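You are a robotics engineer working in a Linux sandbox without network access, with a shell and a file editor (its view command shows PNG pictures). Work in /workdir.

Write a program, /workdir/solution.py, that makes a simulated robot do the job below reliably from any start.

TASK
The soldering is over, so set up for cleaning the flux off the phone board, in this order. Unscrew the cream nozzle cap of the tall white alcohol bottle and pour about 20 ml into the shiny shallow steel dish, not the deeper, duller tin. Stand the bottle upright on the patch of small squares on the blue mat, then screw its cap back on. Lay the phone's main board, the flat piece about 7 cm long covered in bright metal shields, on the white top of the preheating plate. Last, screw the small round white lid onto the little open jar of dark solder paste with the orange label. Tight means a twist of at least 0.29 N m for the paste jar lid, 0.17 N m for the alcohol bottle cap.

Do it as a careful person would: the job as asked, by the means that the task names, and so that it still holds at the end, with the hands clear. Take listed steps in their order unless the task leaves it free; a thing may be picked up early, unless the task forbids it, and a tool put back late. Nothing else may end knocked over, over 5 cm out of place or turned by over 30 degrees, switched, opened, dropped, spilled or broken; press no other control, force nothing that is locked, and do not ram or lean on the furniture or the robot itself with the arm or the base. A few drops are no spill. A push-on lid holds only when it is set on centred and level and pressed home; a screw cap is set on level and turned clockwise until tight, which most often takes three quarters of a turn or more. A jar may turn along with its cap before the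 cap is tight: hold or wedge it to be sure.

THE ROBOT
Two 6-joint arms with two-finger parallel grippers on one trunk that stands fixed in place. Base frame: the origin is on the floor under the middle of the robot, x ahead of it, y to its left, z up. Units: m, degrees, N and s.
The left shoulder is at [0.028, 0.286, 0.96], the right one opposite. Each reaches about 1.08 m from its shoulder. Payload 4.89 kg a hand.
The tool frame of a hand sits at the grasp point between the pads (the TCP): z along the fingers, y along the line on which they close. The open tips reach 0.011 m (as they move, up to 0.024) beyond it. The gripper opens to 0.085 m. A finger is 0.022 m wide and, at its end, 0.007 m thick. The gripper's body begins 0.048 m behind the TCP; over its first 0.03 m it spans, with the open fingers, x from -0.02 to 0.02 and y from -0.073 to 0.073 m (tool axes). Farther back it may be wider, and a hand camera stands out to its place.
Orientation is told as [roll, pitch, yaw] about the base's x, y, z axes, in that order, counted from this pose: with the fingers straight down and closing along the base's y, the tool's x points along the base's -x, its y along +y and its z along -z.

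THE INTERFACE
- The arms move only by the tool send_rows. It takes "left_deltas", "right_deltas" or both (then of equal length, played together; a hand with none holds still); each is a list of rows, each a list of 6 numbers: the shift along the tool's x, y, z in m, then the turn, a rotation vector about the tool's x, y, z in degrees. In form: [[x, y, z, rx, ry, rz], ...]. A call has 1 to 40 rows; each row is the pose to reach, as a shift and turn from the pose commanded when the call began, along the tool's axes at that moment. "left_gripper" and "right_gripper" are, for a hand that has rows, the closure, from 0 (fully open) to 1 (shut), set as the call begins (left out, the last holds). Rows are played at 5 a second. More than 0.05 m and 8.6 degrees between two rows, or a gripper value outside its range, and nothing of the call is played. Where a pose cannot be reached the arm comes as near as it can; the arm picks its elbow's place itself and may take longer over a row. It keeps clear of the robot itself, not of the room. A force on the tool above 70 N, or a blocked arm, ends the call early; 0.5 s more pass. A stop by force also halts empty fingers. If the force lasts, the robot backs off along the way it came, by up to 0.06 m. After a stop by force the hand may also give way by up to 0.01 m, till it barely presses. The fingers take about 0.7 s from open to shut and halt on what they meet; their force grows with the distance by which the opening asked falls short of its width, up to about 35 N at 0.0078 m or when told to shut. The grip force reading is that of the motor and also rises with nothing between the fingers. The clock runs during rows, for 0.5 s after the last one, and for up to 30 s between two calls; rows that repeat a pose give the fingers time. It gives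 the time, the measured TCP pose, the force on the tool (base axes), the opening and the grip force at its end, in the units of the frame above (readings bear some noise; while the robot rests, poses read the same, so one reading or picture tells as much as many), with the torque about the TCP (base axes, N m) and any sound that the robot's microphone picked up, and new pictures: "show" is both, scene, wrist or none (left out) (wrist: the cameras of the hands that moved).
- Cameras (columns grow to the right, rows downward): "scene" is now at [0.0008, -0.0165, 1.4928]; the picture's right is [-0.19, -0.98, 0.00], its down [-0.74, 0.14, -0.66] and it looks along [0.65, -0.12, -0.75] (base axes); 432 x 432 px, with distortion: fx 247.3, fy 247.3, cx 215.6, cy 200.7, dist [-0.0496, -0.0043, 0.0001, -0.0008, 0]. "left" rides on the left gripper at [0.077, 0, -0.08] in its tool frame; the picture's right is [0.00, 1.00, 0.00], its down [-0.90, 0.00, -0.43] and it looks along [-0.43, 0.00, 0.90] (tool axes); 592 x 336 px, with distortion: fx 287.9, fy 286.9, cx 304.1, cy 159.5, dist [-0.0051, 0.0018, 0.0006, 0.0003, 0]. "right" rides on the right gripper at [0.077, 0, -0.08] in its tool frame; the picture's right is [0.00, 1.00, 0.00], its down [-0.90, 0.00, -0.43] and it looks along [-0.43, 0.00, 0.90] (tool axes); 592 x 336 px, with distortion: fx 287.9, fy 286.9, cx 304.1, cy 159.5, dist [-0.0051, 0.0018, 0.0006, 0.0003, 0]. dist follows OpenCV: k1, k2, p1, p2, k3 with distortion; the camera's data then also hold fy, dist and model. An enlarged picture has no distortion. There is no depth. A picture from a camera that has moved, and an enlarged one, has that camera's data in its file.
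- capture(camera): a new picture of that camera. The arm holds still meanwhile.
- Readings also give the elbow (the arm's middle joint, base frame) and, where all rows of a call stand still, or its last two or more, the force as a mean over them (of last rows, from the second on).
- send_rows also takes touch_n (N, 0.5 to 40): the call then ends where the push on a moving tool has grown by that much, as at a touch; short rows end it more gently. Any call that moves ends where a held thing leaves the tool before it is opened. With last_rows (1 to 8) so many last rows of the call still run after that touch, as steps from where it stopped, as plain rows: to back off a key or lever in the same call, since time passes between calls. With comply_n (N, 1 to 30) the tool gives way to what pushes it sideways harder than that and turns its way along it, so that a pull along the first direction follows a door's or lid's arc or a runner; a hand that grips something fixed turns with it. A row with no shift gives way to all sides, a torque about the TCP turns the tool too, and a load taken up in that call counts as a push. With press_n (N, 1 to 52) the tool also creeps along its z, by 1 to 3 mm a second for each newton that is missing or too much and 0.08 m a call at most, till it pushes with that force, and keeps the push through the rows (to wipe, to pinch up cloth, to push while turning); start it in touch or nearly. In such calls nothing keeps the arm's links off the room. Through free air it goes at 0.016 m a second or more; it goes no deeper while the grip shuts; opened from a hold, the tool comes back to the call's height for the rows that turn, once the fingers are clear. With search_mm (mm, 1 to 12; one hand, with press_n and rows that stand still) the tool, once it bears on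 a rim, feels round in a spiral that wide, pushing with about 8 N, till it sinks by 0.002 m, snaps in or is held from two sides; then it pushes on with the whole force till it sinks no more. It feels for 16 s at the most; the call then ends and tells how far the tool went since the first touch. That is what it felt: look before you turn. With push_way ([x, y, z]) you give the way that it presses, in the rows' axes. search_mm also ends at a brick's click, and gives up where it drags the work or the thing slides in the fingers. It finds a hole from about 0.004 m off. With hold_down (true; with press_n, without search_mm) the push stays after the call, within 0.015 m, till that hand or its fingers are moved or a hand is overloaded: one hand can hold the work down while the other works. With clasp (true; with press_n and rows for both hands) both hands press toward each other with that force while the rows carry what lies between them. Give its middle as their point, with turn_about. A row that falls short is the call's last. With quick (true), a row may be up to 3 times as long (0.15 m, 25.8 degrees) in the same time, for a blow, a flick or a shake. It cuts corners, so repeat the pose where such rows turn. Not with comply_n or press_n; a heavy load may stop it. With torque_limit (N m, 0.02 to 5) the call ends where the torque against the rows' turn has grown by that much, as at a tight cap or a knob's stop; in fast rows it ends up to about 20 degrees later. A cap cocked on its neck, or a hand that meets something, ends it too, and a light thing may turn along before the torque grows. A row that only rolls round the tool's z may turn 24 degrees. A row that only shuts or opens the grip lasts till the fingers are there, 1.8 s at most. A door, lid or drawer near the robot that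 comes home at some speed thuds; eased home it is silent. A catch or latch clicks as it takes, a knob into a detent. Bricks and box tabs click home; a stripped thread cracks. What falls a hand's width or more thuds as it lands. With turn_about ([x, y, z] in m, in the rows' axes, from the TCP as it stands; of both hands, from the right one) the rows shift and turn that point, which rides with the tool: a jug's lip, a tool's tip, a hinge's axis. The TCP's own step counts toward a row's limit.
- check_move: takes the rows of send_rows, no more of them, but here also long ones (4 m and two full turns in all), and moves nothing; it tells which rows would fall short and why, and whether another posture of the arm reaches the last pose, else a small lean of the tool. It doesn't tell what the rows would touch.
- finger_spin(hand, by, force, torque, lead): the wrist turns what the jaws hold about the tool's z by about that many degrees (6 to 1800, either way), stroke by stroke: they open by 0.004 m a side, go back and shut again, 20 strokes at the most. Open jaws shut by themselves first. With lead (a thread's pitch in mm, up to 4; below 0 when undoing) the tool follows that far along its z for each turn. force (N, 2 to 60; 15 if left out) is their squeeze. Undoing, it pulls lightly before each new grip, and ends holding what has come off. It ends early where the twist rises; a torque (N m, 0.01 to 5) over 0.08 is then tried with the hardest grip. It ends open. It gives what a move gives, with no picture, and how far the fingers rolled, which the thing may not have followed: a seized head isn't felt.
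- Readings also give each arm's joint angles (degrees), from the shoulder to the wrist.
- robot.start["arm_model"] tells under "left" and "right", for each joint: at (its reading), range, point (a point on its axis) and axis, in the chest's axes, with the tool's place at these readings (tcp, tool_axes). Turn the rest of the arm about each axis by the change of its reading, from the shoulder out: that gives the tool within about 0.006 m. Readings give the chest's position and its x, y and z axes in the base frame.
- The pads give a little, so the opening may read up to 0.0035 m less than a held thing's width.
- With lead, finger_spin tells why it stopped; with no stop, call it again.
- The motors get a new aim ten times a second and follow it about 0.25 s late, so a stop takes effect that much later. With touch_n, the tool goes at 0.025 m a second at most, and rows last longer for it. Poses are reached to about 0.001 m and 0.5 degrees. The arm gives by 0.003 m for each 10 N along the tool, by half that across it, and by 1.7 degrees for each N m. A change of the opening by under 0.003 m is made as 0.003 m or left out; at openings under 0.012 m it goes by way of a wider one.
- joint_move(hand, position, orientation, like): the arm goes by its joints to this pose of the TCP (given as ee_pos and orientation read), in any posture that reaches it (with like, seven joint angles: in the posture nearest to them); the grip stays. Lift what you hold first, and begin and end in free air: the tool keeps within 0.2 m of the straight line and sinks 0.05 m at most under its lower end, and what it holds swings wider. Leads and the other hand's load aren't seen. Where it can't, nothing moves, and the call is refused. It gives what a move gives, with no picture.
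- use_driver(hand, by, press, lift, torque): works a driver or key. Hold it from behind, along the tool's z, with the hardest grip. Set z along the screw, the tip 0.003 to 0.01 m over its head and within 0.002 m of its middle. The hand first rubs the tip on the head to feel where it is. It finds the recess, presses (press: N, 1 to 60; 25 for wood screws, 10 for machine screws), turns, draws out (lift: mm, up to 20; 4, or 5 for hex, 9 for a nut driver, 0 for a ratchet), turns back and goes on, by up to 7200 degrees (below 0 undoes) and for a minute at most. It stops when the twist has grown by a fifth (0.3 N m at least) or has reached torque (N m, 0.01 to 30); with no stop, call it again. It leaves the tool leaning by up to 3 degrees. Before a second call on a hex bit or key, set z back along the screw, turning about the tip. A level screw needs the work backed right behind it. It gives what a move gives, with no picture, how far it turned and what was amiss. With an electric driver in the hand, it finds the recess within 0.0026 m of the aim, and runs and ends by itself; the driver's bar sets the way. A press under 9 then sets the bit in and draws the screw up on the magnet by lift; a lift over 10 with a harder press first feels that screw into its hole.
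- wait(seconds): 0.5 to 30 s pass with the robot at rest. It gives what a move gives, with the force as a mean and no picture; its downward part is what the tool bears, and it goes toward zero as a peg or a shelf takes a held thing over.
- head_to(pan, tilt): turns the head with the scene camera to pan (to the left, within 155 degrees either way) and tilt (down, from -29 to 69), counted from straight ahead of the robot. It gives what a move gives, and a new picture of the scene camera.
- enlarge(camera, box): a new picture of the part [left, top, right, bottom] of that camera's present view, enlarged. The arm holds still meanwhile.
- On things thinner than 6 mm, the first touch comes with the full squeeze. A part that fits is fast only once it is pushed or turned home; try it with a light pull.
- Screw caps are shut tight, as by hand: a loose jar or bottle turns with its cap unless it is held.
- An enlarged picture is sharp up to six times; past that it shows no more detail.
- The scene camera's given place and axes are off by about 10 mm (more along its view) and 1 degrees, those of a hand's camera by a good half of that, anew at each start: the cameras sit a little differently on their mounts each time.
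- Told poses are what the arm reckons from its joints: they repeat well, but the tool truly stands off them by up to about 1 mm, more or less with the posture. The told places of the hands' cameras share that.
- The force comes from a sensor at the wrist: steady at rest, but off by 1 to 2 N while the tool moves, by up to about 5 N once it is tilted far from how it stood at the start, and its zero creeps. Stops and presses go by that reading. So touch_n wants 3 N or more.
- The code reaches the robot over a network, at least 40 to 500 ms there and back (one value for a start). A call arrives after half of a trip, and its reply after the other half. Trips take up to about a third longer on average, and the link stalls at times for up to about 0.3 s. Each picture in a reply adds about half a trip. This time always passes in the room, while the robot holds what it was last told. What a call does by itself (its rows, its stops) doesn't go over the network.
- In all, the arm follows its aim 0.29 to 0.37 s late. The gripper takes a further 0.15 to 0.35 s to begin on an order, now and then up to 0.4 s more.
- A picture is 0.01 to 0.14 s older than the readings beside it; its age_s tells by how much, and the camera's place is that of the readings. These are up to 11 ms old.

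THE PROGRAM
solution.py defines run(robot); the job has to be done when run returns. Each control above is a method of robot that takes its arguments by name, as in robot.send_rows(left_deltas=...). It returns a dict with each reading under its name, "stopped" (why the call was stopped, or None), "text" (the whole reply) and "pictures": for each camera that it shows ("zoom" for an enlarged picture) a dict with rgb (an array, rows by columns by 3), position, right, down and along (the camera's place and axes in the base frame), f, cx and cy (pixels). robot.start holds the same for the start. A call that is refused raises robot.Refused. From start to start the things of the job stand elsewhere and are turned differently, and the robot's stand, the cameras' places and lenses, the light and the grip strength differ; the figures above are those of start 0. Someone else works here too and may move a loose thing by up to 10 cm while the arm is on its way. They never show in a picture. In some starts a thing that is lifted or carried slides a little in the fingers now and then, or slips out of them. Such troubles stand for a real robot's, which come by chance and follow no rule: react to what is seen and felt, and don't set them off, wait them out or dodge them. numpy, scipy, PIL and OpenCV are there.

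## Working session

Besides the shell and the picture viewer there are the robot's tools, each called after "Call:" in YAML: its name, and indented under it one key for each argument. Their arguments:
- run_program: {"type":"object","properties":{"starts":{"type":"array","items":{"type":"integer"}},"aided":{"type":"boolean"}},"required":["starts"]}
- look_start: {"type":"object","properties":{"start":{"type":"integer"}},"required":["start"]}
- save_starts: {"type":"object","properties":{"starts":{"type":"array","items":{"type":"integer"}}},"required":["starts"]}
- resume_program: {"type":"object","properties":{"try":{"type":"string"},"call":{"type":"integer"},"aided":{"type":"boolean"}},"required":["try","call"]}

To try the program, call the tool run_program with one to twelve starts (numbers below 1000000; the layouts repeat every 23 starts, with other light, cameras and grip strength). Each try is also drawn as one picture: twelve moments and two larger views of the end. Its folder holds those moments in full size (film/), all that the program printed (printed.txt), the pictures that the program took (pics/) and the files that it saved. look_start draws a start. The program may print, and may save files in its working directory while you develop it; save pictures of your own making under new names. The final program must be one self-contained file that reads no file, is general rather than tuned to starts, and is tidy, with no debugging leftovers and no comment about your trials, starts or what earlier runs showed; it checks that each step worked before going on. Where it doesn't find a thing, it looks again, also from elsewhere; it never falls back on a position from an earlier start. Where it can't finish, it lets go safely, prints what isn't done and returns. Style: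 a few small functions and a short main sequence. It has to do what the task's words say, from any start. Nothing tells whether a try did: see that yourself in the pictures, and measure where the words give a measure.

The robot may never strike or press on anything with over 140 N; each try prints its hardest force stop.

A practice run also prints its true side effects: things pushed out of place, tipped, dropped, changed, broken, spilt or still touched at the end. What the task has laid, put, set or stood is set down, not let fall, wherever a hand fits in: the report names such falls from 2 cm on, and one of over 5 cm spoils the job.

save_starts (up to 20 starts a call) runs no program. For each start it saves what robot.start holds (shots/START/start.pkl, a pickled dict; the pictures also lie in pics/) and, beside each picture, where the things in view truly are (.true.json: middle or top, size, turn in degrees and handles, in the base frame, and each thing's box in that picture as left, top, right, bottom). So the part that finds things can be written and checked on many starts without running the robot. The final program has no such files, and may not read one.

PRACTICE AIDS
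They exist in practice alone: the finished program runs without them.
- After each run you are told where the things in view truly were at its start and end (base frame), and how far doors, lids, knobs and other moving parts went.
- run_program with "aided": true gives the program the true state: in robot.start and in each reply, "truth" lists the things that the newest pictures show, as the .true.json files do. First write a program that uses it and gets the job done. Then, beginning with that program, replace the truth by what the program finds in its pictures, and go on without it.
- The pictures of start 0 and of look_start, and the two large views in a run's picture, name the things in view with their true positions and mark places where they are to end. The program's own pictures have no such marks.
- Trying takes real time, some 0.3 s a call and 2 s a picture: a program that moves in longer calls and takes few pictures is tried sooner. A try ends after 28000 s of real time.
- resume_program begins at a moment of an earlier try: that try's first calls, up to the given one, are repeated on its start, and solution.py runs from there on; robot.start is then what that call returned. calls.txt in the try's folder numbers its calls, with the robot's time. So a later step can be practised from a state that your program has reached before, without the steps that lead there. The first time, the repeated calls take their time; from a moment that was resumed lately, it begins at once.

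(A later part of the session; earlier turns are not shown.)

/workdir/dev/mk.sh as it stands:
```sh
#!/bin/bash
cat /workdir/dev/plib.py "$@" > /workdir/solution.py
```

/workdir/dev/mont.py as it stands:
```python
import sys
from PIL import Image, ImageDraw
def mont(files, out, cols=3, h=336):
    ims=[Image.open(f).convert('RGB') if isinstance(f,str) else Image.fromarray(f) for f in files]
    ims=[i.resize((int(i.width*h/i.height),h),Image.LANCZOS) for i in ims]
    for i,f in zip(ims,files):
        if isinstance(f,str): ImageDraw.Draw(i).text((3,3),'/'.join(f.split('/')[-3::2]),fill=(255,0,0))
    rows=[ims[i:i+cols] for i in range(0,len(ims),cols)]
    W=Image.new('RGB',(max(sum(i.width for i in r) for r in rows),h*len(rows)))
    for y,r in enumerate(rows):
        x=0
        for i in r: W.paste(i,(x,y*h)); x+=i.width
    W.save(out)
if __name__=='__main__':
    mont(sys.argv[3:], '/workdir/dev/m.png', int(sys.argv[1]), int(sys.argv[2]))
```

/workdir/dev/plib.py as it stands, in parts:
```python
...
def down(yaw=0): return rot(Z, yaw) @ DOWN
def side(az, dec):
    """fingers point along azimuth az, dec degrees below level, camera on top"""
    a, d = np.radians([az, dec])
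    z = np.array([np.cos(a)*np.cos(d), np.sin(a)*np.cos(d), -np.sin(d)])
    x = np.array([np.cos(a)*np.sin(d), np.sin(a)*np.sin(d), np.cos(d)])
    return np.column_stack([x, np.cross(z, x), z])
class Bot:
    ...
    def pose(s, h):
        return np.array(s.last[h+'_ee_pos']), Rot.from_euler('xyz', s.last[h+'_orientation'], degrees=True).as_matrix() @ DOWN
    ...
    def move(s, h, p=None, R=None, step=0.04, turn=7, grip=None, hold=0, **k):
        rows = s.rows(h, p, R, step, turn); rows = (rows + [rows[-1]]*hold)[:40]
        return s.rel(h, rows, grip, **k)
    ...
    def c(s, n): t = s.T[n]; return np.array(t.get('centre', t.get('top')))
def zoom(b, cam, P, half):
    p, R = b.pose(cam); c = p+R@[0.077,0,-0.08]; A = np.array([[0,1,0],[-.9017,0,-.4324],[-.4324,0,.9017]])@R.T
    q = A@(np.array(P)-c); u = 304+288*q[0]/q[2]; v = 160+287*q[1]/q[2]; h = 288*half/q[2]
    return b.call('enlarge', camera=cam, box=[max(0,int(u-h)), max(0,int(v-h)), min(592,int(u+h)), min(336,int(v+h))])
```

View /workdir/dev/m.png

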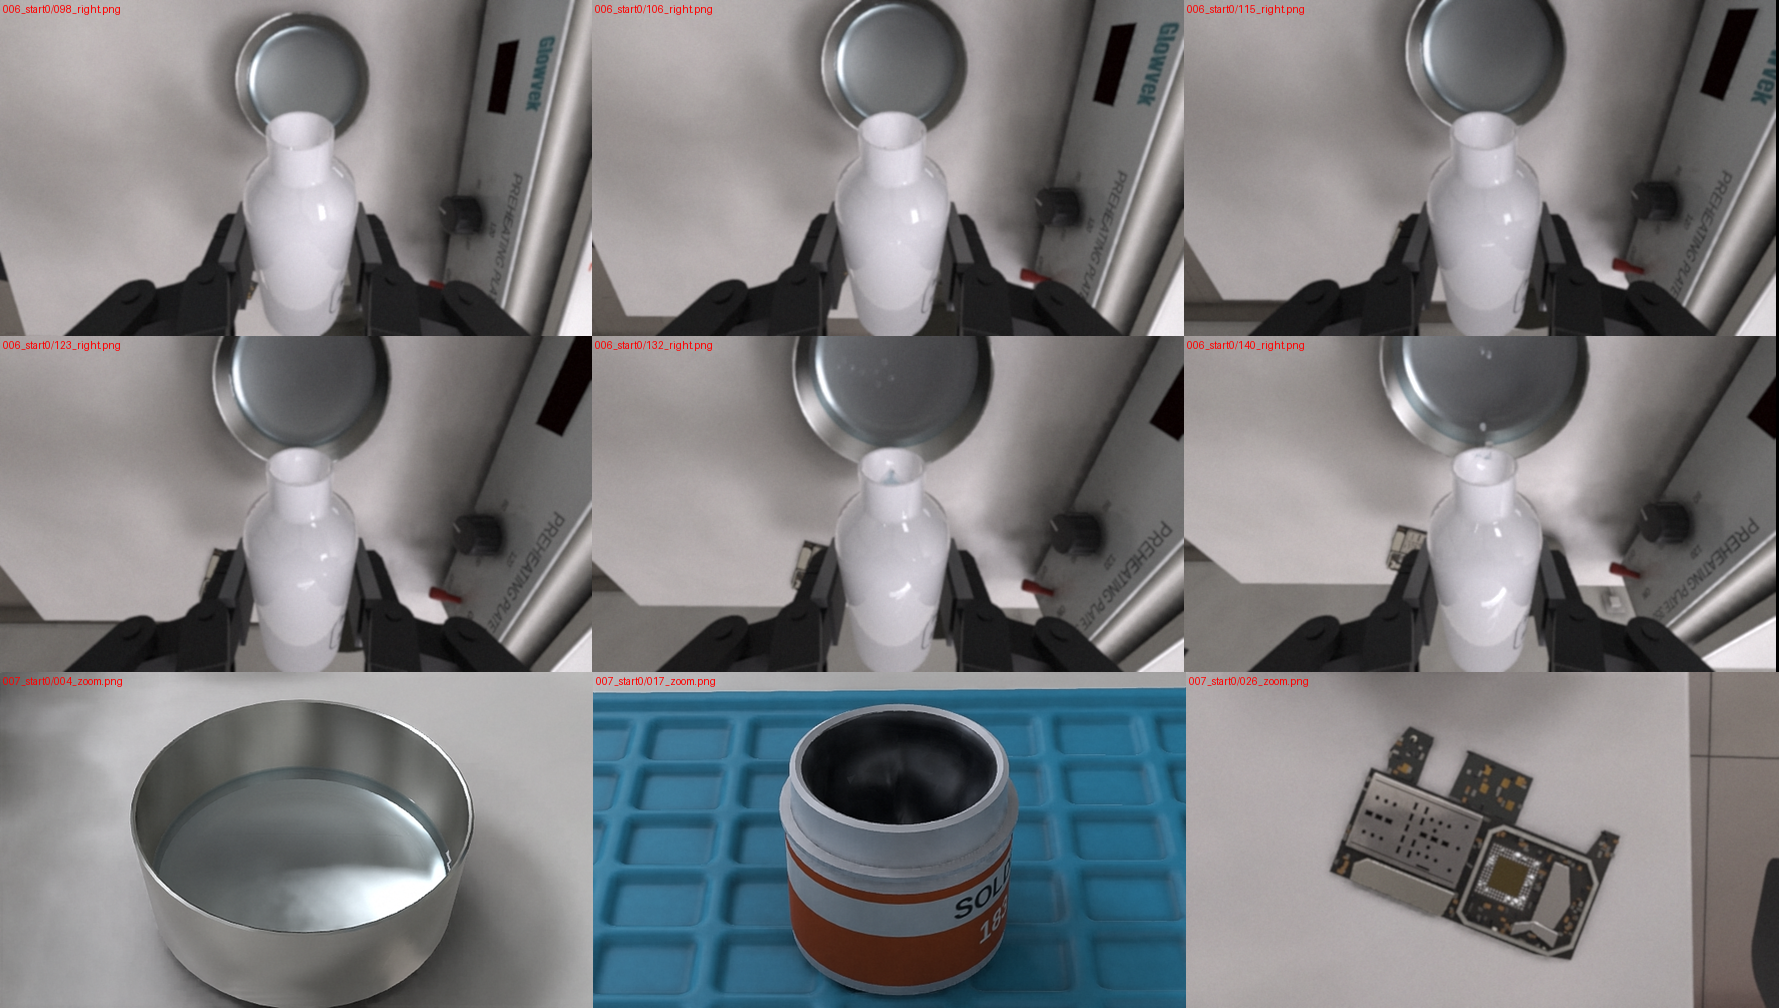

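```bash
cd /workdir/dev; A=../runs/011_start1/pics; python mont.py 3 336 $A/{001_left,002_right,008_right,012_right,014_left,045_left,052_left,056_zoom,074_zoom,084_left,133_left,140_left}.png
```

```text
(no output)
```

View /workdir/dev/m.png

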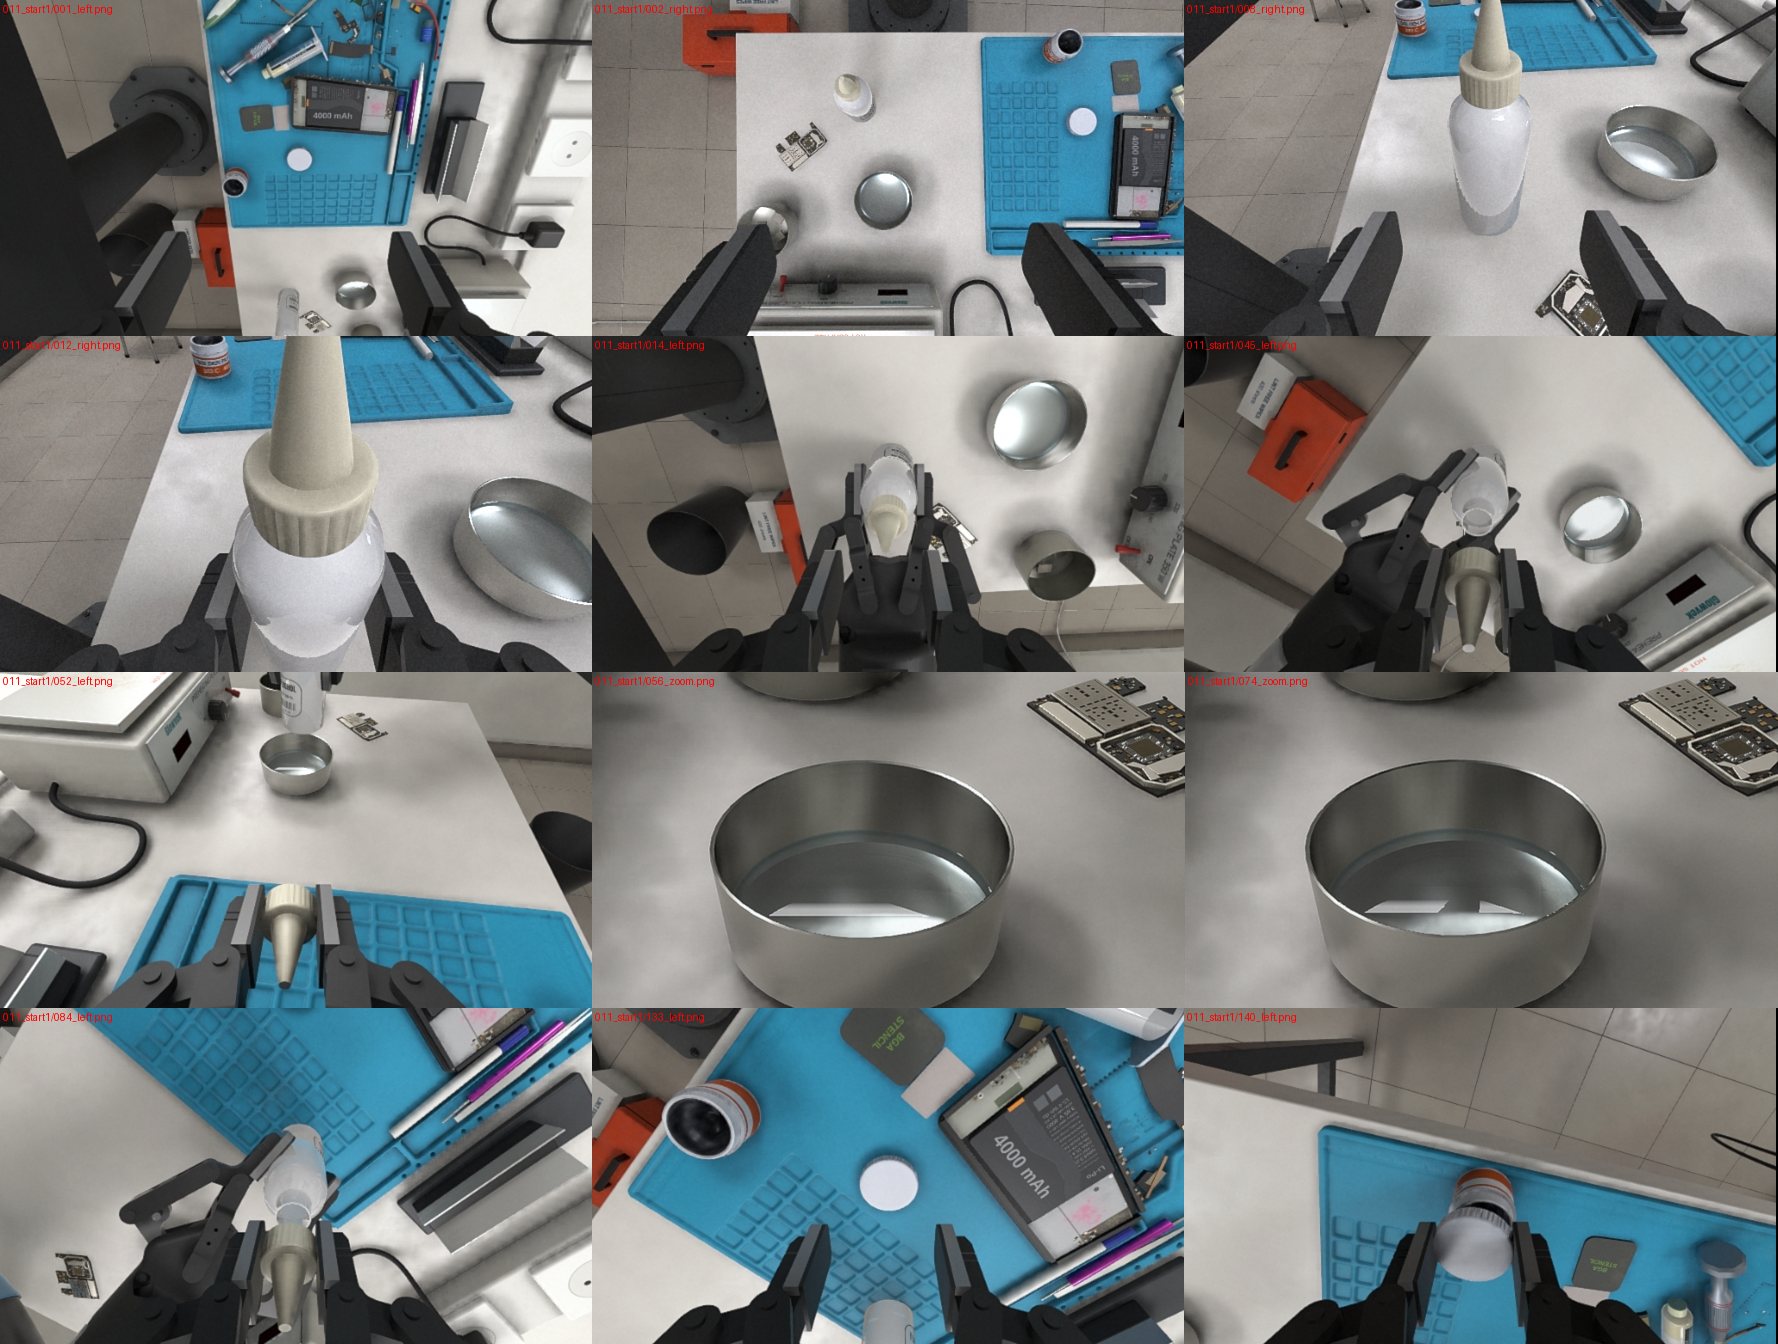

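```bash
cd /workdir && cat > dev/p9.py <<'EOF'
def at(P, z): return np.array([P[0], P[1], z])
def hd(az): return np.array([np.cos(np.radians(az)), np.sin(np.radians(az)), 0])
def natural(h, P, dec):
    s = 1 if h == 'right' else -1; d = np.array(P[:2])-[0.06, -0.42*s]
    return np.degrees(np.arctan2(d[1], d[0])+s*np.arccos((0.127+0.25*np.cos(np.radians(dec)))/np.linalg.norm(d)))
def run(robot):
    b = Bot(robot); S = {}
    try: job(b, S)
    except Exception as e: print(repr(e))
    pickle.dump(S, open('shots.pkl', 'wb'))
def job(b, S):
    rng = np.random.default_rng(int(b.last['left_ee_pos'][0]*1e4))
    def keep(tag, h, rep):
        p = rep['pictures'].get('zoom') or rep['pictures'][h]
        S[tag] = dict(pic=p, hand=h, pose=b.pose(h), w=b.last[h+'_grip_width'], T=dict(b.T))
    def look(tag, h, p, R, **k): keep(tag, h, b.move(h, np.array(p)+np.r_[rng.normal(0, .002, 2), 0], R, step=0.048, turn=8, hold=1, show='wrist', **k))
    for h in ('left', 'right'): keep('start_'+h, h, b.r.start)
    b.move('left', [0.52, 0.30, 1.05], down(0))
    look('survey0_right', 'right', [0.6, -0.05, 1.04], side(180, 64.4))
    look('survey1_right', 'right', [0.74, -0.10, 1.04], down(0))
    look('survey2_right', 'right', [0.53, -0.05, 1.0], down(90))
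    B, D, P, J, L = (b.c(n) for n in ('alcohol bottle', 'steel dipping dish', 'phone main board', 'solder paste jar', 'paste jar lid'))
    y = (b.T['phone main board']['yaw']+180) % 180-90
    look('board0', 'right', at(P, 0.93), down(y), grip=0.052)
    if np.linalg.norm((P-B)[:2]) > 0.12: look('board1', 'right', at(P, 0.81), None); b.move('right', at(P, 0.95))
    az = natural('right', B, 24)-8; f = hd(az); b.move('right', at(B-0.08*f, 0.96), side(az, 24), grip=0.065)
    look('capside', 'right', at(B-0.07*f, 0.84), None)
    b.move('right', at(B-0.08*f, 0.98)); b.move('right', [0.5, -0.4, 1.0], down(-90))
    look('survey0_left', 'left', [0.6, 0.0, 1.04], side(180, 64.4))
    look('survey2_left', 'left', [0.53, 0.0, 1.0], down(-90)); B = b.c('alcohol bottle')
    look('cap0', 'left', at(B, 0.96), down(-90), grip=0.04); look('cap1', 'left', at(B, 0.915), None); b.move('left', at(B, 0.94))
    look('dish0', 'left', at(D, 0.94), down(-90))
    al = natural('left', D+[0,0.2,0], 25); V = D-0.2*hd(al); b.move('left', at(V, 0.95), side(al, 25))
    look('dish1', 'left', at(V, 0.84), None); keep('dish2', 'left', zoom(b, 'left', D, 0.04)); b.move('left', at(V, 0.95))
    y = rng.uniform(-150, -30)
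    look('lid0', 'left', at(L, 0.92), down(y), grip=0.05); look('lid1', 'left', at(L, 0.815), None); b.move('left', at(L, 0.92)); J = b.c('solder paste jar')
    look('jar0', 'left', at(J, 0.92), down(rng.uniform(-130, -50))); look('jar1', 'left', at(J, 0.85), None)
EOF
dev/mk.sh dev/p9.py
```

```text
(no output)
```

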